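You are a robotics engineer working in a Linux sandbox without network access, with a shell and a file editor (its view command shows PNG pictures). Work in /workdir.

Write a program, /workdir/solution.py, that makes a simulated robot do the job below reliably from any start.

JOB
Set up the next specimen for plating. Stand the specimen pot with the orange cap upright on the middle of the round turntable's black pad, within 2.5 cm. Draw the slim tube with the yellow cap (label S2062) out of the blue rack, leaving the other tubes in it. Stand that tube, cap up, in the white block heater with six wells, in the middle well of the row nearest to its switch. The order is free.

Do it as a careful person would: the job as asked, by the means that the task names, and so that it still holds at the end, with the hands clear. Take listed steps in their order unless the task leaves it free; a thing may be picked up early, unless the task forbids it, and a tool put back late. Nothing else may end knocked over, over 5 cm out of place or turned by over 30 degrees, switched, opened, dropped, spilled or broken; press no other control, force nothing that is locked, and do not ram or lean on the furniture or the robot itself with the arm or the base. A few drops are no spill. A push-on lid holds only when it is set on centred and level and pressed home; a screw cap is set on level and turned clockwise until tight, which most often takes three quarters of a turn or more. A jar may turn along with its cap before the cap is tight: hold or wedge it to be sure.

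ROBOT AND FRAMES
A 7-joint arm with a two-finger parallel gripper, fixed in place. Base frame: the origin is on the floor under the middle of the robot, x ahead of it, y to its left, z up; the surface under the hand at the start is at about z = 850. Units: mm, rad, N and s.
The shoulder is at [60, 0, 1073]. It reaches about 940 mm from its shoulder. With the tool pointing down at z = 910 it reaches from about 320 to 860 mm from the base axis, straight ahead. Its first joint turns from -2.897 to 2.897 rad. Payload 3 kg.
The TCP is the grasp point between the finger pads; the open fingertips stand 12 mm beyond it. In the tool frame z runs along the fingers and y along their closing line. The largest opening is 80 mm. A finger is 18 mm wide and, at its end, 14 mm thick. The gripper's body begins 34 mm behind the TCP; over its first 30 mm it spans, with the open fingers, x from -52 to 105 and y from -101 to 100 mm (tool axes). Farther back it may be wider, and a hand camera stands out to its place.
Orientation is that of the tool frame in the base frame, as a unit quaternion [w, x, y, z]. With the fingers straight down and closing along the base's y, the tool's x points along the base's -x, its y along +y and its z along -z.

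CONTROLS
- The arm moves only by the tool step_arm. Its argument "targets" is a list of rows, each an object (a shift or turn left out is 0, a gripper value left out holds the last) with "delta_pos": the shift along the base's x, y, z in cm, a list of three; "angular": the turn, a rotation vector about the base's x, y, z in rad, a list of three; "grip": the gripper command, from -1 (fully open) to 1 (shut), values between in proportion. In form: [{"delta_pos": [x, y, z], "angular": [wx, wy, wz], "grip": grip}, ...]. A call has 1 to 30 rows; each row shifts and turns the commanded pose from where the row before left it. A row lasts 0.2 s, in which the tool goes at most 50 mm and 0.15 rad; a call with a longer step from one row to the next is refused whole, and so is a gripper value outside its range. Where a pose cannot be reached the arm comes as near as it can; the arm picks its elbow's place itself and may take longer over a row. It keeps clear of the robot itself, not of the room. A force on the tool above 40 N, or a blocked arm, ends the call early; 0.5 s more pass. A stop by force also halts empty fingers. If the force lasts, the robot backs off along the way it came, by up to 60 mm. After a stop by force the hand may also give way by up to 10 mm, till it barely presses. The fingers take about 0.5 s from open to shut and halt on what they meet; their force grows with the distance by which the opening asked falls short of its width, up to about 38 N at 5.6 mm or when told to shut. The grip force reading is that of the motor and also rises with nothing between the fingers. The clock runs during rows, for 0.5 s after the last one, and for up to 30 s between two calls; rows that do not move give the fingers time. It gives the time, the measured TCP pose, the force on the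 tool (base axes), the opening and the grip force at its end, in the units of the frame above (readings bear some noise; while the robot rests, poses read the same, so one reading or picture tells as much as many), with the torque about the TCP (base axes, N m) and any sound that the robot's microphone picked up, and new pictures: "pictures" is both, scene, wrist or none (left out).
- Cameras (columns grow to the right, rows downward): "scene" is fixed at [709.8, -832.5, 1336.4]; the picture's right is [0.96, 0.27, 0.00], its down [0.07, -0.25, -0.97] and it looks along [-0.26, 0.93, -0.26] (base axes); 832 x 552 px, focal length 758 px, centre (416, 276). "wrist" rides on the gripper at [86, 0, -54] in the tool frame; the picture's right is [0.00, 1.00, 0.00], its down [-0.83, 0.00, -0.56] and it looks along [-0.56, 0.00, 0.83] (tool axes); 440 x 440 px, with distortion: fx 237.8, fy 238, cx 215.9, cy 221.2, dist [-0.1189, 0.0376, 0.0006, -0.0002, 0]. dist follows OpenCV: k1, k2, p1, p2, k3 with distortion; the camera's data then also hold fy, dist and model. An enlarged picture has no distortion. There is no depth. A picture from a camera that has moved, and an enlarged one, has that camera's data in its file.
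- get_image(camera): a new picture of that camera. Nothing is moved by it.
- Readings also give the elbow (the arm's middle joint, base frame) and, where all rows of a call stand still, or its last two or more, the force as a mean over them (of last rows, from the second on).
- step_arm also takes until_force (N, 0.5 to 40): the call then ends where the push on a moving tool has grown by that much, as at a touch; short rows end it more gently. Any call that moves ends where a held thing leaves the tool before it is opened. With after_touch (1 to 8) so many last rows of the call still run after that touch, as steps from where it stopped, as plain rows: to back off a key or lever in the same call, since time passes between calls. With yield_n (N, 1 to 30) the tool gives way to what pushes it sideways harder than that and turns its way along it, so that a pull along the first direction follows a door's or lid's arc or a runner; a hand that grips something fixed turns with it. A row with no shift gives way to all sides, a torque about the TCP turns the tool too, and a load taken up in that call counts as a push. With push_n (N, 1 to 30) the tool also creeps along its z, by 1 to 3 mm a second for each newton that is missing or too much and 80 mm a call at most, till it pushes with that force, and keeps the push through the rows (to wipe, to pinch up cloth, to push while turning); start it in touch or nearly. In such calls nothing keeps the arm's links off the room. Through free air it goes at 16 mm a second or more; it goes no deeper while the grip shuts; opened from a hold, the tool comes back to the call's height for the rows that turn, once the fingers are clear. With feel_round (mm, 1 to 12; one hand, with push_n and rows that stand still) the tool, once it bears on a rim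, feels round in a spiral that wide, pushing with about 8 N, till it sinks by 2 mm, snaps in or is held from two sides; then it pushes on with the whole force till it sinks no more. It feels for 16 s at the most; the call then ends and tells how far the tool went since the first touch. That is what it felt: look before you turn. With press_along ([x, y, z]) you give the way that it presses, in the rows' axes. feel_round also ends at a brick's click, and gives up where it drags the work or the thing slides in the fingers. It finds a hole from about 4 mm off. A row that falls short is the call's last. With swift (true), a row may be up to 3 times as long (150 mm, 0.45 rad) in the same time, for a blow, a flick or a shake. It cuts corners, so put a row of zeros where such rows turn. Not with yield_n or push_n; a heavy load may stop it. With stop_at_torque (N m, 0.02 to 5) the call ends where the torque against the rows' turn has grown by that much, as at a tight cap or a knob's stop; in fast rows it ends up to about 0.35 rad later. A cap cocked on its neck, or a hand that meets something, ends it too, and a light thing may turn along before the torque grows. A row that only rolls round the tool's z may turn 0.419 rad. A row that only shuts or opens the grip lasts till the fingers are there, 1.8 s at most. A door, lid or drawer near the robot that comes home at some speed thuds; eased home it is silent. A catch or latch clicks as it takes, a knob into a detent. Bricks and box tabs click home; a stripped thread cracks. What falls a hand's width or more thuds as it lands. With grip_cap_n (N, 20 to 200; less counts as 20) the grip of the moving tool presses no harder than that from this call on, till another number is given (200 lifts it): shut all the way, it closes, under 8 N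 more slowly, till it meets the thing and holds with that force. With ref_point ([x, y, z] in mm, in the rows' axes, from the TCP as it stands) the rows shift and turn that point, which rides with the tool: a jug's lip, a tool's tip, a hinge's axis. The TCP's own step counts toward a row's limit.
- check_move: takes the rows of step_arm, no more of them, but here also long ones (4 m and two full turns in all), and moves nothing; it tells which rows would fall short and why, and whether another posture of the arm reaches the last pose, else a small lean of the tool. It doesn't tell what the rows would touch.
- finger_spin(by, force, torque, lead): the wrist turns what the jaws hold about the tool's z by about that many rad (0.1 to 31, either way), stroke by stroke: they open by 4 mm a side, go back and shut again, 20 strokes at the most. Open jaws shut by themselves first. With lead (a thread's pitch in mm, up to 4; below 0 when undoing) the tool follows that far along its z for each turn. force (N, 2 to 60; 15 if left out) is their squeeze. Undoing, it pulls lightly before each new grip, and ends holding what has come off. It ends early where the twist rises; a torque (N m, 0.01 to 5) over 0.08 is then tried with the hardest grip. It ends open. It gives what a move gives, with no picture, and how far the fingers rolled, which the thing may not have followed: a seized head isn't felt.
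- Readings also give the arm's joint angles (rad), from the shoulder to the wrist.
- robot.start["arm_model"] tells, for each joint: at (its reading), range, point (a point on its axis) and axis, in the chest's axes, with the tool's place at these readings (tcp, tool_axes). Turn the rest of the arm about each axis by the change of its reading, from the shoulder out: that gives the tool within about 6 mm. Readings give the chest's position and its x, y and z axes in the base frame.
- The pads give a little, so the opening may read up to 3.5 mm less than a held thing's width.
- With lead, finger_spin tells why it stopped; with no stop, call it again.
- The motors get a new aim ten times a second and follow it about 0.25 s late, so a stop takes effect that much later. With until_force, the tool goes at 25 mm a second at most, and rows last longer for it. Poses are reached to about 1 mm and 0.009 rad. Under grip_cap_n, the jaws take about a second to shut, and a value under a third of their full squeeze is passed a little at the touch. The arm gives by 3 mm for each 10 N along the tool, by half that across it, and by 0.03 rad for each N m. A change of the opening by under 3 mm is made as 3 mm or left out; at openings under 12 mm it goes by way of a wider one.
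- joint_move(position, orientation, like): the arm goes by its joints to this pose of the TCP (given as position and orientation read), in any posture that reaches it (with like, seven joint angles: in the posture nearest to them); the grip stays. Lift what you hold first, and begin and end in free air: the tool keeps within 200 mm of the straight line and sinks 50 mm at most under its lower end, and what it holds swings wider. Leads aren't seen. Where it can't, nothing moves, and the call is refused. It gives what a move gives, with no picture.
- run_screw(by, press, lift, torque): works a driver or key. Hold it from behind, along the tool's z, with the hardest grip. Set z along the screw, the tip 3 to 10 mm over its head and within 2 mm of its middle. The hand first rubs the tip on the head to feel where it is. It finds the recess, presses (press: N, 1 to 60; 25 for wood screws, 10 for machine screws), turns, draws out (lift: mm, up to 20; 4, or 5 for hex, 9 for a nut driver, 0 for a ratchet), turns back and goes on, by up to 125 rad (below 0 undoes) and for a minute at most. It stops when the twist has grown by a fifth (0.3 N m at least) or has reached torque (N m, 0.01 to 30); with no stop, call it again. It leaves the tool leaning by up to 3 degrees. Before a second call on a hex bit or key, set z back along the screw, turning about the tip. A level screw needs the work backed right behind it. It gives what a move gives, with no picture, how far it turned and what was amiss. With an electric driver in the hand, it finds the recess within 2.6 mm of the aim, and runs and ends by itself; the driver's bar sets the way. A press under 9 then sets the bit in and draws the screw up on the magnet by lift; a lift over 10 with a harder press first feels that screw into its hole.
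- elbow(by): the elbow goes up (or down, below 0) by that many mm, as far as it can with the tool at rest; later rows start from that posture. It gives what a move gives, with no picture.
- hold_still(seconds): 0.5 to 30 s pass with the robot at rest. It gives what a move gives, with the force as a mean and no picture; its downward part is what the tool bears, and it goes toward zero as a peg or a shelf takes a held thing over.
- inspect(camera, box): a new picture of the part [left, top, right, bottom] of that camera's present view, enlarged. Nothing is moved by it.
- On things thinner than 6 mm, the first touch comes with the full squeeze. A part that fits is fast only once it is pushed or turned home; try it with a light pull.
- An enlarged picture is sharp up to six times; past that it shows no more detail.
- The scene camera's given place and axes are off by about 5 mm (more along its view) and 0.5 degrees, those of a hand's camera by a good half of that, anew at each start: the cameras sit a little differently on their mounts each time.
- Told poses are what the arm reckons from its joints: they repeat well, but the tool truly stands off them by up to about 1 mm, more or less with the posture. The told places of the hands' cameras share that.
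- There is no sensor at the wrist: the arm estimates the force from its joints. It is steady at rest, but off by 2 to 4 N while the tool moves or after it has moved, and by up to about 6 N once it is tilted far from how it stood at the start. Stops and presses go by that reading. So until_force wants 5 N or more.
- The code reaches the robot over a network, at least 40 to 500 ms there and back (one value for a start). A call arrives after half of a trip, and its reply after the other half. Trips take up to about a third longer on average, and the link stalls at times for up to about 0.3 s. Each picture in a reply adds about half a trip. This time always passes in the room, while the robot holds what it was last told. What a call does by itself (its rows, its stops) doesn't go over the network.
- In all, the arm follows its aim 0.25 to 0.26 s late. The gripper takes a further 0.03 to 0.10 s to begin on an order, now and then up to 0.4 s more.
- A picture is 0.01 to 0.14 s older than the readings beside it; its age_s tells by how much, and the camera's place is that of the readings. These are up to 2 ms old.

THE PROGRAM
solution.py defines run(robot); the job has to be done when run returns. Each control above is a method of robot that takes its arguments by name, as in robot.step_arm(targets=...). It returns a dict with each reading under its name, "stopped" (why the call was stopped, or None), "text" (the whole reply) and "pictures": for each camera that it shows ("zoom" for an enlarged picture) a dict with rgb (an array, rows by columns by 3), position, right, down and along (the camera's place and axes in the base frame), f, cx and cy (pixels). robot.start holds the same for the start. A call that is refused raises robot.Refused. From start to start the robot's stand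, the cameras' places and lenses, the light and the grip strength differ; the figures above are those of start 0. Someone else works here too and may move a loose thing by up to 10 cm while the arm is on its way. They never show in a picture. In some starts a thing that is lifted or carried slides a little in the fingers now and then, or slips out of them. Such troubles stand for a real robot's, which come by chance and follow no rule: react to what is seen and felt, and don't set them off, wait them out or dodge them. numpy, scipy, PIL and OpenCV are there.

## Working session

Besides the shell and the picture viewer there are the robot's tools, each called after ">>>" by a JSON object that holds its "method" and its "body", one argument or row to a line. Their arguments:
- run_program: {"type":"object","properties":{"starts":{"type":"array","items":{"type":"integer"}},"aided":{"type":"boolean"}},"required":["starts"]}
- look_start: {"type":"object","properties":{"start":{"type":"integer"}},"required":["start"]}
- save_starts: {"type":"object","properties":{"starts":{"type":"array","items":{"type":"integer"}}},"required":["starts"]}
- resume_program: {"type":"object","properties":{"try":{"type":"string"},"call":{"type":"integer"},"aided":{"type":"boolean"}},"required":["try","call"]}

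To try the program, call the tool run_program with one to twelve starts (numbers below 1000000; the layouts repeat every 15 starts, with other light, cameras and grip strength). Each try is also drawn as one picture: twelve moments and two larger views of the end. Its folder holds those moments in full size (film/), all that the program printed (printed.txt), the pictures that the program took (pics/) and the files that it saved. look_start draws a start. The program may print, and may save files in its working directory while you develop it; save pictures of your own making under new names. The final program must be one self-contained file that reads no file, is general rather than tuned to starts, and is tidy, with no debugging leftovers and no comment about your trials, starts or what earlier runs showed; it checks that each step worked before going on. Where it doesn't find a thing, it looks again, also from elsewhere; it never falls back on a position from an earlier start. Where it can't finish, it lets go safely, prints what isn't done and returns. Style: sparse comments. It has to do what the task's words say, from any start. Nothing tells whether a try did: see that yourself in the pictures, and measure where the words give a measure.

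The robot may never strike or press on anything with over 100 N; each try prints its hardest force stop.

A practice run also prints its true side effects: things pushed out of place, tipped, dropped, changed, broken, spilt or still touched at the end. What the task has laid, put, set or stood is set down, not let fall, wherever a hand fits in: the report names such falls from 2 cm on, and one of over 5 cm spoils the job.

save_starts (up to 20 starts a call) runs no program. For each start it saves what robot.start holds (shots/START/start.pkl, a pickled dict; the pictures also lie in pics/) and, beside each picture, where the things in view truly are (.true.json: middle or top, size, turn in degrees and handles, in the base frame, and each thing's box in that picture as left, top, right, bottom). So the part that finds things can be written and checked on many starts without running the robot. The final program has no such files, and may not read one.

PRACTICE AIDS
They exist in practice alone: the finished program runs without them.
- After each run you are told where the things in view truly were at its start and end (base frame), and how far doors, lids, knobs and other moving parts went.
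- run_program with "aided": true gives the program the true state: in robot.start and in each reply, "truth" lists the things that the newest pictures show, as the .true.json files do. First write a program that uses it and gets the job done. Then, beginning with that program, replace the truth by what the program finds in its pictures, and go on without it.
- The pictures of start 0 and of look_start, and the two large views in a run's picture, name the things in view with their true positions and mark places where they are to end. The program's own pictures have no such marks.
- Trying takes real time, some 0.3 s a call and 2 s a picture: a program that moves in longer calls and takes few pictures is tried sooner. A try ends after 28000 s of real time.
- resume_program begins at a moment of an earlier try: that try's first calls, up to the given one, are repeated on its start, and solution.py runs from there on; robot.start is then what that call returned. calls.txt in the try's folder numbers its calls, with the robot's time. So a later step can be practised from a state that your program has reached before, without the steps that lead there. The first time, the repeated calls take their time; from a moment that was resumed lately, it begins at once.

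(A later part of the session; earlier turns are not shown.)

```bash
cd /workdir && ls -la . dev && cat dev/build.sh && cat dev/wrap.py && wc -l dev/*.py && cat dev/vision.py
```

```text
.:
total 72
drwxr-xr-x  8 agent agent  4096 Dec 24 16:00 .
drwxr-xr-x 22 root  root   4096 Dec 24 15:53 ..
drwxr-xr-x  2 agent agent  4096 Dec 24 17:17 dev
drwxr-xr-x  2 agent agent  4096 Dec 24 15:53 pics
drwxr-xr-x 55 agent agent  4096 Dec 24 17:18 runs
drwxr-xr-x 17 agent agent  4096 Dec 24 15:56 shots
-rw-r--r--  1 agent agent 38259 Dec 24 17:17 solution.py
drwxr-xr-x  3 agent agent  4096 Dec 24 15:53 start0
drwxr-xr-x  2 agent agent  4096 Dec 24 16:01 v

dev:
total 180
drwxr-xr-x 2 agent agent  4096 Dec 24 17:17 .
drwxr-xr-x 8 agent agent  4096 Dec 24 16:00 ..
-rw-r--r-- 1 agent agent  3210 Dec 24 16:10 base.py
-rwxr-xr-x 1 agent agent   450 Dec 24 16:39 build.sh
-rw-r--r-- 1 agent agent  1618 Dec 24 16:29 cal.pkl
-rw-r--r-- 1 agent agent   813 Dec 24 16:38 common.py
-rw-r--r-- 1 agent agent  1416 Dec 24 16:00 e1.py
-rw-r--r-- 1 agent agent  3034 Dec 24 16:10 e2.py
-rw-r--r-- 1 agent agent  1191 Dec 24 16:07 e3.py
-rw-r--r-- 1 agent agent   882 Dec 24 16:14 e4.py
-rw-r--r-- 1 agent agent  1605 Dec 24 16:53 e5.py
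-rw-r--r-- 1 agent agent   921 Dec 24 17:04 e6.py
-rw-r--r-- 1 agent agent   975 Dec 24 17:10 e7.py
-rw-r--r-- 1 agent agent  1093 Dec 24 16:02 m1.py
-rw-r--r-- 1 agent agent   404 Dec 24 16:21 m2.py
-rw-r--r-- 1 agent agent   643 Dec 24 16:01 mont.py
-rw-r--r-- 1 agent agent 19290 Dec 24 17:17 motion.py
-rw-r--r-- 1 agent agent 35792 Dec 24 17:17 program.py
-rwxr-xr-x 1 agent agent   491 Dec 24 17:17 sum.sh
-rw-r--r-- 1 agent agent   436 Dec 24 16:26 t1.py
-rw-r--r-- 1 agent agent   966 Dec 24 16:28 t2.py
-rw-r--r-- 1 agent agent  1887 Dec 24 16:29 t3.py
-rw-r--r-- 1 agent agent   709 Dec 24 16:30 t4.py
-rw-r--r-- 1 agent agent  1319 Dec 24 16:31 t5.py
-rw-r--r-- 1 agent agent  1444 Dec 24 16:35 t6.py
-rw-r--r-- 1 agent agent  1017 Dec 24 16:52 t7.py
-rw-r--r-- 1 agent agent   779 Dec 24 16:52 t8.py
-rw-r--r-- 1 agent agent 16502 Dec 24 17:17 vision.py
-rw-r--r-- 1 agent agent  2350 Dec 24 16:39 wrap.py
#!/bin/bash
cd /workdir
cat dev/vision.py dev/motion.py > dev/program.py
if [ "$1" = final ]; then cp dev/program.py solution.py
else (cat dev/program.py; echo '_TRACE=["camera_shift","caps","find_pad","fit_pad","find_block","fit_block","fit_tip","held_cap","clearest_azimuth"]'; cat dev/wrap.py; [ -n "$1" ] && cat "$1") > solution.py; fi
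python3 -m pyflakes dev/program.py 2>/dev/null; python3 -c "import ast;ast.parse(open('solution.py').read())"


# ======== development wrapper ========
import pickle as _pk, functools as _ft, traceback as _tb
np.set_printoptions(suppress=True, precision=1, linewidth=200)
_log = open("log.txt", "w"); _n = [0]
def _say(*a): print(*a, file=_log, flush=True)
def _fmt(v):
    if isinstance(v, (list, tuple)): return "[" + ",".join(_fmt(x) for x in v) + "]"
    if isinstance(v, float): return f"{v:.1f}"
    if isinstance(v, View): return f"<view {getattr(v,'n','')}>"
    if callable(v) or isinstance(v, (Job, Arm)): return ""
    return " ".join(str(v).split())
def _trace(f, name):
    @_ft.wraps(f)
    def g(*a, **k):
        r = f(*a, **k); _say("   ", name, _fmt(a), "->", _fmt(r)); return r
    return g
for _k in _TRACE: globals()[_k] = _trace(globals()[_k], _k)
_look = Arm.look
def _look2(self, *a):
    v = _look(self, *a); v.n = _n[0]; _say(f"  view {v.n} tcp {v.tcp} aim-tcp {self.aim - v.tcp}"); return v
Arm.look = _look2
class _Proxy:
    def __init__(s, r): s.r = r; s.start = r.start; s.Refused = r.Refused; s.last = r.start
    def __getattr__(s, k):
        def call(**kw):
            try: o = getattr(s.r, k)(**kw)
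            except s.Refused as e: _say(k, "REFUSED", str(e)[:200]); raise
            if k in ("get_image", "inspect"):
                _n[0] += 1; pic = list(o["pictures"].values())[0]
                ok, jpg = cv2.imencode(".png", pic["rgb"])
                _pk.dump(dict(pic=pic, state={a: b for a, b in s.last.items() if a not in ("pictures", "arm_model")}, truth=o.get("truth")), open(f"v{_n[0]:03d}.pkl", "wb"))
            elif k == "check_move": _say(k, o["text"][:100].replace("\n", " "))
            else:
                s.last = o; rows = kw.get("targets", [])
                _say(f"{o['t']:.1f} {k} n={len(rows)} {'grip %.2f' % rows[0]['grip'] if rows and 'grip' in rows[0] else ''} p={o['position']} F={o['contact_force']} op={o['opening']}/{o['finger_force']} q={np.round(o['joint angles'],1).tolist()}", ("STOP " + str(o["stopped"])) if o["stopped"] else "", o.get("sound", "") or "", [l for l in o["text"].split("\n") if "sound" in l or "heard" in l] or "")
            return o
        return call
_run = run
_print = print
def print(*a, **k):
    if "file" not in k: _say("PRINT", *a)
    _print(*a, **k)
def run(robot):
    try: _run(_Proxy(robot))
    except Exception: _say(_tb.format_exc()); raise
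   54 dev/base.py
   13 dev/common.py
   25 dev/e1.py
   48 dev/e2.py
   19 dev/e3.py
   18 dev/e4.py
   27 dev/e5.py
   17 dev/e6.py
   18 dev/e7.py
   20 dev/m1.py
    9 dev/m2.py
   14 dev/mont.py
  420 dev/motion.py
  776 dev/program.py
   12 dev/t1.py
   16 dev/t2.py
   41 dev/t3.py
   13 dev/t4.py
   25 dev/t5.py
   26 dev/t6.py
   17 dev/t7.py
   12 dev/t8.py
  356 dev/vision.py
   47 dev/wrap.py
 2043 total
"""Stands the orange-capped pot on the turntable and the yellow-capped tube in the block heater."""
import functools
import itertools

import cv2
import numpy as np
from scipy.ndimage import map_coordinates, maximum_filter
from scipy.optimize import least_squares
from scipy.spatial.transform import Rotation

# Lengths in mm, angles in degrees.
UP = np.array([0.0, 0.0, 1.0])
BENCH = 850.0
POT_HEIGHT, POT_CAP_RADIUS, POT_CAP_HEIGHT, POT_WIDTH = 71.5, 20.7, 13.0, 35.0
PAD_HEIGHT, PAD_RADIUS = 32.0, 41.7
TUBE_LENGTH, TUBE_RADIUS, TUBE_CAP_RADIUS, TUBE_CAP_HEIGHT = 101.0, 8.0, 9.0, 14.0
RACK_HEIGHT, RACK_FLOOR = 50.0, 4.0
BLOCK_HEIGHT, WELL_RADIUS, WELL_DEPTH, WELL_PITCH = 92.0, 9.5, 42.0, 36.0
# Places on the heater: from the block's middle, away from the switch side and to the left.
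WELLS = WELL_PITCH * np.array([[a, b] for a in (-0.5, 0.5) for b in (0, -1, 1)])
KNOB = np.array([-85.0, 36.0, -27.0])
# In the tool frame: the corner of a finger's rubber pad (y from its face), and the camera's told place.
RUBBER_CORNER = np.array([9.6, 9.0, 9.0])
CAMERA_PLACE = np.array([86.3, 0.0, -54.7])
CAMERA_AXES = Rotation.from_euler("zy", [90, -34.25], degrees=True).as_matrix()
SHOULDER = np.array([60.0, 0.0, 1073.0])

TUBE_TILT, TUBE_GRIP, TUBE_OPENING = 36, 3.0, 28.0  # grip: below the cap's top
POT_GRIP, POT_OPENING = 43.0, 64.0  # grip: above the foot
CENTRED = 12.0
TOUCH = 6.0  # N
LOW_FLIGHT = BENCH + 220
SWEEP = [(530, (15, 45, 75)), (380, (10, 45, 80)), (680, (10, 35, 60)), (530, (-15, 105))]  # radius, bearings

HUES = {"orange": (8, 32), "yellow": (33, 62), "red": (-25, 8), "green": (90, 165), "blue": (195, 245)}


def heading(angle):
    return np.array([np.cos(np.radians(angle)), np.sin(np.radians(angle)), 0.0])


def at_height(point, z):
    return np.array([point[0], point[1], z], float)


def flat_distance(a, b):
    return float(np.hypot(a[0] - b[0], a[1] - b[1]))


def nearest(points, place, within):
    close = [p for p in points if flat_distance(p, place) < within]
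    return min(close, key=lambda p: flat_distance(p, place), default=None)


def spokes(count, first=0.0, last=360.0):
    return np.array([heading(a) for a in np.linspace(first, last, count, endpoint=False)])


# ---------------------------------------------------------------- pictures

class View:
    """A wrist picture with its camera model and the tool's pose when it was taken."""

    def __init__(self, picture, shift):
        self.rgb = np.ascontiguousarray(picture["rgb"], np.uint8)
        self.grey = cv2.GaussianBlur(self.rgb.astype(np.float32).mean(2), (0, 0), 1.0)
        self.axes = np.column_stack([picture[k] for k in ("right", "down", "along")])
        self.lens = np.array([[picture["f"], 0, picture["cx"]],
                              [0, picture.get("fy", picture["f"]), picture["cy"]], [0, 0, 1.0]])
        self.dist = np.array(picture.get("dist", np.zeros(5)), float)
        self.tool = self.axes @ CAMERA_AXES.T
        self.tcp = np.array(picture["position"]) - self.tool @ CAMERA_PLACE
        self.eye = np.array(picture["position"]) + self.tool @ shift

    def project(self, points):
        d = (np.asarray(points) - self.eye) @ self.axes
        x, y = (np.clip(d[..., i] / np.maximum(d[..., 2], 1.0), -2, 2) for i in (0, 1))
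        k1, k2, p1, p2, k3 = self.dist
        r = x * x + y * y
        bent = np.stack([x * k + 2 * p1 * x * y + p2 * (r + 2 * x * x),
                         y * k + p1 * (r + 2 * y * y) + 2 * p2 * x * y], -1)
        return bent * np.diag(self.lens)[:2] + self.lens[:2, 2]

    def rays(self, pixels):
        flat = cv2.undistortPoints(np.asarray(pixels, float).reshape(-1, 1, 2), self.lens, self.dist)[:, 0]
        return np.column_stack([flat, np.ones(len(flat))]) @ self.axes.T

    def slide(self, points, z):
        """Moves points along their lines of sight to height z."""
        d = np.asarray(points) - self.eye
        return self.eye + d * (z - self.eye[2]) / d[..., 2:]

    def inside(self, pixels, margin=2):
        return np.all((pixels >= margin) & (pixels <= np.array(self.grey.shape[::-1]) - 1 - margin), -1)

    def brightness(self, pixels):
        return map_coordinates(self.grey, [pixels[..., 1], pixels[..., 0]], order=1, mode="nearest")

    def colour(self, name, vivid=0.45):
        hue, saturation, value = cv2.split(cv2.cvtColor(
            cv2.GaussianBlur(self.rgb, (0, 0), 0.7).astype(np.float32) / 255, cv2.COLOR_RGB2HSV))
        low, high = HUES[name]
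        return ((hue - low) % 360 < high - low) & (saturation > vivid) & (value > 0.12), value

    def top_view(self, z, step):
        """The picture laid on the level plane z: colours, where it is valid, and each cell's place."""
        span = np.arange(-1.4, 1.4, step / (self.eye[2] - z)) * (self.eye[2] - z)
        x, y = np.meshgrid(span + self.eye[0], span + self.eye[1])
        places = np.stack([x, y, np.full_like(x, z)], -1)
        pixels = self.project(places).astype(np.float32)
        sharpness = self.lens[0, 0] * step / (self.eye[2] - z)
        smooth = cv2.GaussianBlur(self.rgb, (0, 0), max(0.3, 0.4 * sharpness))
        rgb = cv2.remap(smooth, pixels, None, cv2.INTER_LINEAR, borderMode=cv2.BORDER_REPLICATE)
        return rgb.astype(np.float32), self.inside(pixels), places


def best_contrast(view, outline, guesses, gap):
    """The guess whose outline best parts dark from light."""
    def contrast(x):
        points, normals, seen = outline(x)
        dark, light = (view.brightness(view.project(points[seen] + s * normals[seen])) + 10 for s in (-gap, gap))
        return np.sum(np.clip(np.log(light / dark), -0.7, 0.7)) / max(len(dark), 1)
    return np.array(max(guesses, key=contrast), float)


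def fit_edges(view, outline, x, reaches, least=0.25):
    """Fits outline(x) -> (points, normals toward the light side, seen) to the picture's edges.

    Returns x and the share of the outline that lies on an edge."""
    share = 0.0
    for reach in reaches:
        points, normals, seen = outline(x)
        pixels = view.project(points)
        per_mm = view.project(points + normals) - pixels
        seen = seen & view.inside(pixels, 4)
        steps = np.linspace(-reach, reach, 61)
        lines = pixels[:, None] + steps[:, None] * per_mm[:, None]
        scale = np.linalg.norm(per_mm, axis=1)
        half = 1.5 * (per_mm / scale[:, None])[:, None]
        dark, light = view.brightness(lines - half), view.brightness(lines + half)
        best = np.argmax(light - dark, axis=1)
        row = np.arange(len(points))
        strong = seen & (np.log((light[row, best] + 10) / (dark[row, best] + 10)) > least)
        if strong.sum() < 3 * len(x):
            return x, 0.0
        edges = lines[row, best]

        def misses(y):
            return (((view.project(outline(y)[0]) - edges) * per_mm).sum(1) / scale ** 2)[strong]

        tolerance = max(0.25, 0.6 / np.median(scale))
        x = least_squares(misses, x, loss="cauchy", f_scale=tolerance).x
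        share = np.sum(np.abs(misses(x)) < 2 * tolerance) / seen.sum()
    return x, share


def dark_discs(grey, radius, ring):
    """Per cell, how much darker a disc is than the darkest quarter of a ring around it (in cells)."""
    size = int(ring[1]) + 1
    x, y = np.meshgrid(*[np.arange(-size, size + 1)] * 2)
    r = np.hypot(x, y)

    def mean(mask):
        return cv2.filter2D(grey, -1, (mask / mask.sum()).astype(np.float32))

    band = (r >= ring[0]) & (r <= ring[1])
    around = np.min([mean(band & side) for side in (x > abs(y), -x > abs(y), y > abs(x), -y > abs(x))], 0)
    return (around - mean(r <= radius)) / (around + 10)


# ---------------------------------------------------------------- things

def camera_shift(view, opening):
    """Where the camera truly sits against its told place, from the edges of the black finger pads."""
    side, outer, tip = RUBBER_CORNER + [0, opening / 2, 0]
    edge = [([side, s * outer, tip - z], [0, s, 0]) for s in (-1, 1) for z in np.linspace(1, 12, 14)]
    edge += [([side, s * (outer - y), tip], [0, 0, 1]) for s in (-1, 1) for y in np.linspace(1, 6, 14)]
    points, normals = np.array(edge, float).transpose(1, 0, 2)

    def outline(x):
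        return view.tcp + (points - x) @ view.tool.T, normals @ view.tool.T, np.ones(len(points), bool)

    x = best_contrast(view, outline, itertools.product(np.arange(-7.5, 8, 1.5), repeat=3), 1.3)
    x, share = fit_edges(view, outline, x, (1.8, 1.0, 0.8))
    return x if share > 0.68 else None


def cap_outlines(view, colour):
    """Outlines of the patches of a colour, cut at several levels because of shade and reflections."""
    for vivid, level in ((0.45, 0.55), (0.45, 0.3), (0.3, 0.5), (0.3, 0.15)):
        mask, value = view.colour(colour, vivid)
        count, labels, stats, _ = cv2.connectedComponentsWithStats(mask.astype(np.uint8))
        for i in np.flatnonzero(stats[1:, cv2.CC_STAT_AREA] >= 12) + 1:
            patch = labels == i
            bright = (patch & (value > level * np.percentile(value[patch], 85))).astype(np.uint8)
            bright = cv2.morphologyEx(bright, cv2.MORPH_OPEN, np.ones((3, 3), np.uint8))
            for contour in cv2.findContours(bright, cv2.RETR_EXTERNAL, cv2.CHAIN_APPROX_NONE)[0]:
                yield contour[:, 0].astype(float)


def fit_cap(view, contour, radius, height, z, trust):
    """Fits an upright cap to an outline; z is its top's expected height, good to about trust.

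    Returns the middle of its top and the share of its rim that the outline follows."""
    contour = contour[view.inside(contour)]
    rays = view.rays(contour[::max(1, len(contour) // 150)]) if len(contour) >= 12 else None
    if rays is None or np.any(rays[:, 2] > -0.1):
        return None, 0.0
    slopes = rays[:, :2] / -rays[:, 2:]
    if not radius < np.ptp(slopes, axis=0).max() * (view.eye[2] - z) < 6 * radius:
        return None, 0.0
    pixel = (view.eye[2] - z) / view.lens[0, 0]

    def offsets(x):
        top = view.eye[:2] + slopes * (view.eye[2] - x[2]) - x[:2]
        down = np.clip(-(top * slopes).sum(1) / ((slopes ** 2).sum(1) + 1e-9), 0, height)
        return top + slopes * down[:, None]

    def misses(x):
        return np.append(np.linalg.norm(offsets(x), axis=1) + pixel / 2 - radius, (x[2] - z) / trust)

    tolerance = max(0.03 * radius, 0.7 * pixel)
    middle = view.eye[:2] + slopes.mean(0) * (view.eye[2] - z + height / 2)
    x = np.append(middle, z)
    for scale in (4 * tolerance, tolerance):
        x = least_squares(misses, x, loss="cauchy", f_scale=scale).x
    close = np.abs(misses(x)[:-1]) < 2 * tolerance
    sectors = np.arctan2(*offsets(x)[close].T) // (np.pi / 6)
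    return x, min(close.mean(), len(set(sectors)) / 12)


def caps(view, colour, radius, height, z, trust=0.01, least=0.6):
    fits = [fit_cap(view, outline, radius, height, z, trust) for outline in cap_outlines(view, colour)]
    found = []
    for cap, share in sorted(fits, key=lambda f: -f[1]):
        if share >= least and nearest(found, cap, radius) is None:
            found.append(cap)
    return found


def pot_caps(view, z=BENCH + POT_HEIGHT, trust=0.01, least=0.6):
    return caps(view, "orange", POT_CAP_RADIUS, POT_CAP_HEIGHT, z, trust, least)


def tube_caps(view, colour="yellow", z=BENCH + RACK_FLOOR + TUBE_LENGTH, trust=0.01, least=0.6):
    return caps(view, colour, TUBE_CAP_RADIUS, TUBE_CAP_HEIGHT, z, trust, least)


def in_blue_rack(view, cap):
    ring = at_height(cap, BENCH + RACK_HEIGHT) + np.vstack([14 * spokes(24), 20 * spokes(24)])
    pixels = view.project(ring)
    column, row = np.round(pixels[view.inside(pixels)]).astype(int).T
    return view.colour("blue")[0][row, column].sum() >= 0.2 * len(ring)


def find_pad(view):
    """A dark disc of the pad's size inside a light rim, colourless at least round its edge."""
    step = 3.0
    rgb, valid, places = view.top_view(BENCH + PAD_HEIGHT, step)
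    score = dark_discs(rgb.min(2), (PAD_RADIUS - 3) / step, ((PAD_RADIUS + 3) / step, (PAD_RADIUS + 11) / step))
    peaks = (score > 0.3) & valid & (score == maximum_filter(score, 15))
    for middle in places[peaks][np.argsort(-score[peaks])]:
        tint = np.median(rgb[abs(np.linalg.norm(places - middle, axis=2) - 0.8 * PAD_RADIUS) < step], 0)
        pad = fit_pad(view, middle, 0.7) if np.ptp(tint) < 0.2 * tint.max() + 3 else None
        if pad is not None:
            return pad
    return None


def fit_pad(view, guess, least):
    rim = spokes(90)

    def outline(x):
        points = at_height(x, guess[2]) + PAD_RADIUS * rim
        return points, rim, np.ones(len(rim), bool)

    x, share = fit_edges(view, outline, guess[:2], (8.0, 4.0), 0.2)
    in_view = view.inside(view.project(outline(x)[0]), 4).mean()
    return at_height(x, guess[2]) if share * in_view >= least else None


def on_block(block, places):
    """Base-frame points of places on the heater; block is x, y, top z and the way from the switch to it."""
    places = np.asarray(places)
    return block[:3] + places[..., :1] * heading(block[3]) + places[..., 1:2] * heading(block[3] + 90)


def find_block(view):
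    """Roughly, two rows of just three dark wells, with the switch on one side of them."""
    step, z = 2.0, BENCH + BLOCK_HEIGHT
    rgb, valid, places = view.top_view(z, step)
    holes = dark_discs(rgb.mean(2), 8 / step, (12 / step, 17 / step)) * valid
    holes = cv2.GaussianBlur(maximum_filter(holes, 3), (0, 0), 1.0)
    beyond = WELL_PITCH * np.array([[a, b] for a in (-0.5, 0.5) for b in (-2, 2)])

    def shifted(angle, spots):
        cells = np.round(on_block(np.array([0, 0, 0, angle]), spots) / step).astype(int)
        return np.array([np.roll(holes, (-dy, -dx), (0, 1)) for dx, dy, _ in cells])

    found = []
    for angle in range(0, 180, 3):
        wells = np.sort(shifted(angle, WELLS), 0)
        score = (wells[1] + wells.mean(0)) / 2 - np.maximum(shifted(angle, beyond).max(0), 0)
        cell = np.unravel_index(score.argmax(), score.shape)
        found.append((score[cell], angle, places[cell]))
    for score, angle, middle in sorted(found, key=lambda f: -f[0])[:10]:
        ways = [np.append(middle, angle + half) for half in (0, 180)]
        knobs = [knob_contrast(view, way) for way in ways]
        if score > 0.15 and max(knobs) > max(0.35, min(knobs) + 0.15):
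            return ways[int(np.argmax(knobs))]
    return None


def knob_contrast(view, block):
    centres = on_block(block, KNOB[:2] + np.array(list(itertools.product((-8, -4, 0, 4, 8), repeat=2))))
    centres = centres[:, None] + KNOB[2] * UP
    knob = view.project(centres + np.vstack([3 * spokes(6), 7 * spokes(12)]))
    housing = view.project(centres + 20 * spokes(16) - 12 * UP)
    light = np.percentile(view.brightness(housing), 25, axis=1)
    contrast = (light - np.median(view.brightness(knob), 1)) / (light + 10)
    return float(np.max(contrast * view.inside(knob).all(1)))


def fit_block(view, guess, skip_target=False):
    """Fits the wells by the outlines of their black floors, which the rims partly hide."""
    rim = spokes(36)
    wells = WELLS[1:] if skip_target else WELLS
    normals = np.tile(rim, (2 * len(wells), 1))

    def outline(x):
        middles = np.repeat(on_block(x, wells), len(rim), 0)
        tops = middles + WELL_RADIUS * normals[:len(middles)]
        floors = tops - WELL_DEPTH * UP
        seen = [np.linalg.norm((view.slide(p, z) - middles)[:, :2], axis=1) < WELL_RADIUS - 0.3
                for p, z in ((tops, x[2] - WELL_DEPTH), (floors, x[2]))]
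        return np.vstack([tops, floors]), normals, np.concatenate(seen)

    near = np.arange(-6, 7, 2.0)
    guesses = (guess + [dx, dy, 0, turn] for dx in near for dy in near for turn in (-3, 0, 3))
    x, share = fit_edges(view, outline, best_contrast(view, outline, guesses, 2.0), (3.0, 1.5, 0.8), 0.4)
    return x if share > 0.6 and abs(x[2] - guess[2]) < 12 else None


def fit_tip(view, guess):
    """The middle of the held tube's foot, from its edge against the black floor of a well."""
    ahead = np.degrees(np.arctan2(*(view.eye - guess)[1::-1]))
    rim = spokes(41, ahead - 45, ahead + 47)

    def outline(x):
        return at_height(x, guess[2]) + TUBE_RADIUS * rim, -rim, np.ones(len(rim), bool)

    near = np.arange(-4, 4.1, 0.5)
    x = best_contrast(view, outline, (guess[:2] + d for d in itertools.product(near, near)), 0.8)
    x, share = fit_edges(view, outline, x, (1.2, 0.8), 0.3)
    return at_height(x, guess[2]) if share > 0.6 else None
```

```bash
cd /workdir && cat dev/motion.py
```

```text
def held_cap(view, axis):
    """The top of the yellow cap between the fingers; axis is a point on the upright line it can slide along."""
    for cap in tube_caps(view, z=axis[2], trust=20, least=0.45):
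        if np.linalg.norm(cap - axis) < 25:
            level = view.eye[2] + (cap - view.eye)[2] * flat_distance(axis, view.eye) / flat_distance(cap, view.eye)
            return view.slide(cap, level)
    return None


# ---------------------------------------------------------------- arm

class Trouble(Exception):
    """A step did not go as it should."""


def frame(azimuth, tilt):
    """Tool axes with the camera on the side of azimuth and the fingers leaning that way by tilt."""
    c, s = np.cos(np.radians(tilt)), np.sin(np.radians(tilt))
    x, z = c * heading(azimuth) + s * UP, s * heading(azimuth) - c * UP
    return np.column_stack([x, np.cross(z, x), z])


def turn_between(a, b):
    return Rotation.from_matrix(b @ a.T).as_rotvec()


def bearing(point):
    return float(np.degrees(np.arctan2(point[1] - SHOULDER[1], point[0] - SHOULDER[0])))


def clearest_azimuth(grasp, azimuths, tilt, opening, others, radius):
    """The first of the azimuths that keeps the fingers well clear of other caps on the way down."""
    fingers = np.array([[x, s * (opening / 2 + y * np.interp(z, (-34, -6), (2, 1))), z]
                        for x in (-9, 9) for s in (-1, 1) for y in (0, 7, 14) for z in range(-33, 13, 3)])

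    def clearance(azimuth):
        points = grasp + fingers @ frame(azimuth, tilt).T
        gaps = [np.hypot(np.maximum(np.linalg.norm((points - cap)[:, :2], axis=1) - radius, 0),
                         np.maximum(points[:, 2] - cap[2], 0)).min() for cap in others]
        return min(gaps + [0.8 * radius])

    return max(azimuths, key=clearance)


class Arm:
    """Moves by absolute poses: keeps track of the commanded pose, which the rows shift."""

    def __init__(self, robot):
        self.robot, self.state = robot, robot.start
        self.shift = None
        self.first_view = View(robot.start["pictures"]["wrist"], np.zeros(3))
        self.aim, self.turn = self.first_view.tcp, self.first_view.tool

    def reading(self):
        w, x, y, z = self.state["orientation"]
        return np.array(self.state["position"], float), Rotation.from_quat([x, y, z, w]).as_matrix()

    def angles(self):
        """Azimuth and tilt; the azimuth counts on through the wrist's range."""
        least = bearing(self.aim) + 45
        azimuth = np.degrees(np.arctan2(self.turn[0, 1], -self.turn[1, 1]))
        return least + (azimuth - least) % 360, np.degrees(np.arctan2(self.turn[2, 0], -self.turn[2, 2]))

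    def rows(self, position, azimuth, tilt, step):
        first, last = np.array(self.angles()), np.array([azimuth, tilt])
        count = int(max(np.linalg.norm(position - self.aim) / step, np.linalg.norm(last - first) / 7)) + 1
        skew = turn_between(frame(*first), self.turn)
        turns = [Rotation.from_rotvec((1 - k) * skew).as_matrix() @ frame(*(first + k * (last - first)))
                 for k in np.linspace(0, 1, count + 1)]
        shift = ((position - self.aim) / count / 10).tolist()
        return [{"delta_pos": shift, "angular": turn_between(a, b).tolist()} for a, b in zip(turns, turns[1:])]

    def arrive(self, position, turn):
        reached, turned = self.reading()
        missed = np.linalg.norm(reached - position) > 8 or np.linalg.norm(turn_between(turn, turned)) > 0.06
        self.aim, self.turn = (reached, turned) if missed or self.state["stopped"] else (position, turn)
        if missed and not self.state["stopped"]:
            raise Trouble("the arm fell short of its aim")
        return not self.state["stopped"]

    def feel(self, position, azimuth=None, tilt=None, step=5.0, **options):
        """A straight move; False where it was stopped on the way."""
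        azimuth, tilt = (now if asked is None else asked for now, asked in zip(self.angles(), (azimuth, tilt)))
        rows = self.rows(position, azimuth, tilt, step)
        for first in range(0, len(rows), 30):
            self.state = self.robot.step_arm(targets=rows[first:first + 30], **options)
            if self.state["stopped"]:
                break
        return self.arrive(position, frame(azimuth, tilt))

    def move(self, position, azimuth=None, tilt=None, step=35.0):
        if not self.feel(position, azimuth, tilt, step):
            raise Trouble(f"a move was stopped: {self.state['stopped']}")

    def lower(self, z, step):
        """Goes straight down to z or to a touch; True at a touch."""
        return not self.feel(at_height(self.aim, z), step=step, until_force=TOUCH)

    def rise(self, z, step=35.0):
        if self.aim[2] < z - 1:
            self.move(at_height(self.aim, z), step=step)

    def reaches(self, position, azimuth, tilt):
        row = {"delta_pos": ((position - self.aim) / 10).tolist(),
               "angular": turn_between(self.turn, frame(azimuth, tilt)).tolist()}
        return "would fall short" not in self.robot.check_move(targets=[row])

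    def jump(self, position, azimuth, tilt):
        """A move by the joints, which leaves the elbow up over the arm; False where it is out of reach."""
        way = bearing(position)
        like = np.radians([way, 25, 0, 100, 0, 55 - tilt, way + 180 - azimuth])
        x, y, z, w = Rotation.from_matrix(frame(azimuth, tilt)).as_quat()
        try:
            self.state = self.robot.joint_move(position=position.tolist(), orientation=[w, x, y, z],
                                               like=like.tolist())
        except self.robot.Refused:
            return False
        if not self.arrive(position, frame(azimuth, tilt)):
            raise Trouble(f"a move was stopped: {self.state['stopped']}")
        return True

    def grip(self, opening):
        self.state = self.robot.step_arm(targets=[{"grip": 1 - opening / 40}, {}])
        return self.state["opening"]

    def look(self, centre=None, radius=0.0):
        """A wrist picture, enlarged to a ball of that radius if its centre is given."""
        if centre is None:
            picture = self.robot.get_image(camera="wrist")["pictures"]["wrist"]
        else:
            first, local = self.first_view, (centre - self.aim) @ self.turn
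            size = min(first.grey.shape)
            half = int(np.clip(first.lens[0, 0] * radius / np.linalg.norm(local - CAMERA_PLACE), 40, size // 2))
            middle = np.clip(first.project(first.tcp + first.tool @ local), half, size - half).astype(int)
            box = np.concatenate([middle - half, middle + half]).tolist()
            picture = self.robot.inspect(camera="wrist", box=box)["pictures"]["zoom"]
        view = View(picture, np.zeros(3) if self.shift is None else self.shift)
        self.aim = self.aim + 0.6 * (view.tcp - self.aim)
        return view

    def calibrate(self):
        if self.shift is None:
            self.shift = camera_shift(self.look(self.aim, 60), self.state["opening"])


# ---------------------------------------------------------------- the job

class Job:
    def __init__(self, arm):
        self.arm = arm
        self.places = {}
        self.origin = None

    def note(self, view, name):
        """Updates the rough place of a thing if the picture shows it."""
        finders = {"pot": lambda: next(iter(pot_caps(view)), None),
                   "tube": lambda: next((cap for cap in tube_caps(view) if in_blue_rack(view, cap)), None),
                   "pad": lambda: find_pad(view),
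                   "block": lambda: find_block(view)}
        place = finders[name]()
        if place is not None:
            self.places[name] = place
        return place

    def look_down(self, place, eye_height):
        """Takes the camera above a place, on the far side of the hand; None if that is out of reach."""
        self.arm.rise(LOW_FLIGHT)
        azimuth = bearing(place) + 360
        for tilt in range(TUBE_TILT, 56, 4):
            if self.arm.jump(at_height(place, eye_height) - frame(azimuth, tilt) @ CAMERA_PLACE, azimuth, tilt):
                self.arm.calibrate()
                return self.arm.look()
        return None

    def sweep(self):
        """Pictures from above, all over the bench."""
        now = bearing(self.arm.aim)
        for radius, bearings in SWEEP:
            for way in sorted(bearings, key=lambda b: abs(b - now)):
                view = self.look_down(SHOULDER + radius * heading(way), BENCH + 440)
                if view is not None:
                    yield view

    def sightings(self, name):
        """Rough places of a thing: where it was last seen, then from a sweep."""
        if name in self.places:
            yield self.places.pop(name)
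        for view in self.sweep():
            for missing in {"pot", "tube", "pad", "block"} - set(self.places):
                self.note(view, missing)
            if name in self.places:
                yield self.places.pop(name)

    def find(self, name):
        """Finds a thing and confirms it from right above."""
        for place in self.sightings(name):
            for _ in range(3):
                view = self.look_down(place, BENCH + 400)
                seen = None if view is None else self.note(view, name)
                if seen is not None and name == "block" and flat_distance(seen, place) < 40:
                    seen = fit_block(self.arm.look(seen[:3], 80), seen)
                if seen is None:
                    self.places.pop(name, None)
                    break
                if flat_distance(seen, place) < 40:
                    self.places[name] = seen
                    return seen
                place = seen
        raise Trouble(f"the {name} was not found")

    def recheck(self, name, find_caps, cap, radius, within):
        seen = nearest(find_caps(self.arm.look(cap, radius)), cap, within)
        if seen is None:
            raise Trouble(f"the {name} is not where it was seen")
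        self.places[name] = seen
        return seen

    def check_hold(self, name, width):
        if not width - 4 < self.arm.state["opening"] < width + 7:
            self.origin = None
            raise Trouble(f"the {name} is not in the fingers")

    def let_go(self, name, opening, z, stays):
        """Opens round a thing that stands and checks that it stays behind.

        A pad can hook under the cap's skirt, so the barely open fingers first sink to z."""
        arm = self.arm
        arm.grip(arm.state["opening"] + 6)
        self.origin = None
        for low in (z, z - 3):
            arm.lower(min(low, arm.aim[2] - 1), 3)
            arm.grip(opening)
            arm.rise(z + 8, step=8)
            if stays():
                return
        raise Trouble(f"the {name} did not stay where it was set")

    def stand_tube(self):
        arm = self.arm
        block = self.find("block")
        if arm.shift is None:
            if all(arm.shift is None for _ in self.sweep()):
                raise Trouble("the fingers could not be made out in the pictures")
            block = self.find("block")
        well = on_block(block, WELLS[0])
        if self.tube_is_seated(well):
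            return
        azimuth = bearing(well) + 360
        carry = max(block[2], BENCH + RACK_FLOOR + TUBE_LENGTH) + TUBE_LENGTH + 15
        tilt = next((t for t in range(TUBE_TILT, 56, 3) if arm.reaches(at_height(well, carry + 10), azimuth, t)), None)
        if tilt is None:
            raise Trouble("the heater is out of reach")
        self.take_tube(tilt)
        arm.rise(carry, step=20)
        self.check_hold("tube", 2 * TUBE_CAP_RADIUS)
        arm.move(at_height(well, carry), azimuth, tilt, step=30)
        self.seat_tube(block)

    def tube_is_seated(self, well):
        top = well + (TUBE_LENGTH - WELL_DEPTH) * UP
        return nearest(tube_caps(self.arm.look(top, 30), z=top[2], least=0.6), top, 8) is not None

    def take_tube(self, tilt):
        arm = self.arm
        cap = self.find("tube")
        view = arm.look(cap, 75)
        others = [c for colour in ("red", "green", "orange") for c in tube_caps(view, colour, least=0.5)]
        choices = bearing(cap) + 360 + np.array(sorted(range(-80, 21, 2), key=abs))
        azimuth = clearest_azimuth(cap - TUBE_GRIP * UP, choices, tilt, TUBE_OPENING, others, TUBE_CAP_RADIUS)
        offset = heading(azimuth) - TUBE_GRIP * UP
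        arm.grip(TUBE_OPENING)
        arm.move(cap + offset + 110 * UP, azimuth, tilt)
        for height, within in ((60, 25), (24, 12)):
            cap = self.recheck("tube", tube_caps, cap, 45, within)
            arm.move(cap + offset + height * UP, step=20)
        cap = self.recheck("tube", tube_caps, cap, 30, 4)
        arm.move(at_height(cap + offset, arm.aim[2]))
        if arm.lower(cap[2] + offset[2], 4):
            raise Trouble("the fingers met something on the way to the tube")
        self.recheck("tube", lambda v: tube_caps(v, least=0.55), cap, 25, 3.5)
        arm.grip(0)
        self.origin = (arm.aim, *arm.angles())
        self.check_hold("tube", 2 * TUBE_CAP_RADIUS)

    def sight_well(self, block):
        """Measures the block, and the tube's cap from the tool, in one picture."""
        arm = self.arm
        self.check_hold("tube", 2 * TUBE_CAP_RADIUS)
        view = arm.look(block[:3] - 25 * heading(arm.angles()[0]), 95)
        block = fit_block(view, block, skip_target=True)
        if block is None:
            raise Trouble("the heater is not where it was seen")
        cap = held_cap(view, view.tcp - heading(arm.angles()[0]) + TUBE_GRIP * UP)
        if cap is None:
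            raise Trouble("the tube's cap is not seen in the fingers")
        self.places["block"] = block
        return view, block, cap

    def line_up(self, block):
        """Brings the tube's foot just above the well; returns the block and the foot from the tool."""
        arm = self.arm
        ahead = heading(arm.angles()[0])
        view, block, cap = self.sight_well(block)
        foot = cap - TUBE_LENGTH * UP - view.tcp
        miss = -1.5 * ahead
        for _ in range(5):
            arm.move(on_block(block, WELLS[0]) + miss + 8 * UP - foot, step=12)
            view, block, cap = self.sight_well(block)
            tip = fit_tip(view, at_height(view.tcp + foot, cap[2] - TUBE_LENGTH))
            if tip is None:
                miss = miss - 2 * ahead
                continue
            foot, miss = tip - view.tcp, np.zeros(3)
            if flat_distance(tip, on_block(block, WELLS[0])) < 0.6:
                break
        return block, foot

    def seat_tube(self, block):
        arm = self.arm
        for nudge in np.vstack([np.zeros((2, 3)), 1.8 * spokes(4, arm.angles()[0], arm.angles()[0] + 360)]):
            block, foot = self.line_up(block)
            well = on_block(block, WELLS[0])
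            rim, floor = well[2] - foot[2], well[2] - foot[2] - WELL_DEPTH
            arm.move(at_height(well + nudge - foot, arm.aim[2]))
            arm.lower(rim - 5, 1.5) or arm.lower(floor + 6, 4) or arm.lower(floor - 6, 1.5)
            if arm.aim[2] < floor + 8:
                self.let_go("tube", TUBE_OPENING + 6, well[2] - WELL_DEPTH + TUBE_LENGTH - TUBE_GRIP,
                            lambda: self.tube_is_seated(well))
                arm.rise(arm.aim[2] + 50, step=20)
                if not self.tube_is_seated(well):
                    raise Trouble("the tube does not stand in its well")
                return
            arm.rise(rim + 10, step=10)
        raise Trouble("the tube would not go into the well")

    def stand_pot(self):
        arm = self.arm
        pad = self.find("pad")
        cap = self.pot_on(pad, 55, 0.7)
        if cap is not None and flat_distance(cap, pad) < CENTRED:
            return
        self.take_pot(self.find("pot") if cap is None else cap)
        carry = pad[2] + POT_GRIP + 60
        arm.rise(carry, step=20)
        self.check_hold("pot", POT_WIDTH)
        arm.move(at_height(pad, carry), bearing(pad) + 180, 0, step=30)
        for height in (30, 20):
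            self.check_hold("pot", POT_WIDTH)
            view = arm.look()
            pad = fit_pad(view, pad, 0.45)
            pad = find_pad(view) if pad is None else pad
            if pad is None:
                raise Trouble("the pad is not where it was seen")
            arm.move(at_height(pad, arm.aim[2]))
            arm.move(pad + (POT_GRIP + height) * UP, step=15)
        self.places["pad"] = pad
        if not arm.lower(pad[2] + POT_GRIP - 6, 2):
            raise Trouble("the pot did not touch down")
        del self.places["pot"]
        self.let_go("pot", POT_OPENING - 6, pad[2] + POT_GRIP - 1, lambda: self.pot_on(pad, 6, 0.4) is not None)
        arm.rise(arm.aim[2] + 70, step=20)
        if self.pot_on(pad, CENTRED, 0.6) is None:
            raise Trouble("the pot does not stand on the middle of the pad")

    def pot_on(self, pad, within, least):
        return nearest(pot_caps(self.arm.look(), pad[2] + POT_HEIGHT, least=least), pad, within)

    def take_pot(self, cap):
        arm = self.arm
        find_caps = functools.partial(pot_caps, z=cap[2])
        if not arm.jump(at_height(cap, BENCH + 300), bearing(cap) + 180, 0):
            raise Trouble("the pot is out of reach")
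        arm.grip(POT_OPENING)
        arm.move(cap + 130 * UP)
        cap = self.recheck("pot", find_caps, cap, 200, 120)
        others = caps(arm.look(), "yellow", POT_CAP_RADIUS, POT_CAP_HEIGHT, BENCH + POT_HEIGHT)
        grip = (POT_GRIP - POT_HEIGHT) * UP
        choices = bearing(cap) + 180 + np.array(sorted(range(-90, 91, 10), key=abs))
        azimuth = clearest_azimuth(cap + grip, choices, 0, POT_OPENING, others, POT_CAP_RADIUS)
        for height, within in ((70, 25), (20, 6)):
            arm.move(cap + height * UP, azimuth, step=25)
            cap = self.recheck("pot", find_caps, cap, 55, within)
        arm.move(at_height(cap, arm.aim[2]))
        if arm.lower(cap[2] + grip[2], 5):
            raise Trouble("the fingers met something on the way to the pot")
        self.recheck("pot", functools.partial(find_caps, least=0.4), cap, 200, 6)
        arm.grip(0)
        self.origin = (arm.aim, *arm.angles())
        self.check_hold("pot", POT_WIDTH)

    def clear_hand(self):
        """Sets back what is still held, opens and rises."""
        arm = self.arm
        if self.origin is not None and arm.state["opening"] > 5:
            position, azimuth, tilt = self.origin
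            arm.rise(position[2] + 115, step=20)
            arm.move(position + 115 * UP, azimuth, tilt)
            arm.lower(position[2] - 3, 3)
            arm.grip(arm.state["opening"] + 14)
        self.origin = None
        arm.rise(LOW_FLIGHT, step=25)
        arm.grip(80)


def run(robot):
    job = Job(Arm(robot))
    steps = {"the tube in the heater": job.stand_tube, "the pot on the turntable": job.stand_pot}
    for name, step in list(steps.items()):
        for _ in range(5):
            try:
                step()
                del steps[name]
                break
            except (Trouble, robot.Refused) as trouble:
                print(f"{name}: {trouble}")
            finally:
                job.clear_hand()
    print("Not done: " + ", ".join(steps) if steps else "Done.")
```

```bash
cd /workdir && cat dev/sum.sh && dev/sum.sh 012 2>&1 | head -80; ls runs | tail -20
```

```text
#!/bin/bash
# usage: sum.sh 008
cd /workdir
for d in runs/$1_start*; do echo "${d##*start}: grips $(grep -h "grip 1.00" $d/log.txt | sed 's/.* p=\(\[[^]]*\]\).*op=\([^ ]*\).*/\1/' | tr -d ' ' | tr '\n' ' ') stops $(grep -h STOP $d/log.txt | sed 's/.* p=\[[^,]*,[^,]*, \([^]]*\)\].*/\1/' | tr '\n' ' ') jm=$(grep -c joint_move $d/log.txt) tips=$(grep -c fit_tip $d/log.txt)/$(grep -c 'fit_tip.*None' $d/log.txt) cal=$(grep -c camera_shift $d/log.txt) ref=$(grep -c REFUSED $d/log.txt)"; done
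101: grips [365.1,629.9,952.4] [448.0,235.8,894.1]  stops 998.4 926.1  jm=7 tips=2/0 cal=1 ref=0
200: grips [295.3,559.4,952.2] [377.8,164.8,891.9]  stops 998.2 924.4  jm=6 tips=2/0 cal=1 ref=0
201: grips [401.5,523.7,951.7] [483.7,130.5,893.8]  stops 997.9 934.3  jm=7 tips=2/0 cal=1 ref=0
202: grips [329.0,523.8,952.1] [413.2,131.0,893.7]  stops 997.8 926.1  jm=8 tips=2/0 cal=1 ref=0
203: grips [401.1,665.7,951.5] [483.9,271.4,893.3]  stops 997.7 925.6  jm=7 tips=2/0 cal=1 ref=0
204: grips [436.2,630.5,952.4] [519.7,236.7,893.7]  stops 998.5 925.8  jm=14 tips=2/0 cal=1 ref=0
205: grips [364.7,559.8,951.9] [447.6,165.2,893.0]  stops 998.1 924.8  jm=7 tips=2/0 cal=1 ref=0
206: grips [365.0,629.8,952.3] [449.2,236.8,893.4]  stops 998.3 925.6  jm=7 tips=3/0 cal=1 ref=0
207: grips [294.7,559.1,951.8] [377.4,165.8,893.2]  stops 997.5 925.3  jm=6 tips=2/0 cal=1 ref=0
208: grips [401.0,523.5,951.6] [483.3,130.2,893.4]  stops 997.6 925.3  jm=7 tips=2/0 cal=1 ref=0
209: grips [329.7,524.2,952.3] [413.9,131.0,892.4]  stops 998.5 924.8  jm=7 tips=3/0 cal=1 ref=0
210: grips [328.9,524.1,951.2] [412.5,130.7,893.0]  stops 997.2 925.2  jm=6 tips=3/0 cal=1 ref=0
009_start103
010_start1
010_start100
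010_start101
010_start6
011_start100
011_start101
011_start104
012_start101
012_start200
012_start201
012_start202
012_start203
012_start204
012_start205
012_start206
012_start207
012_start208
012_start209
012_start210
```

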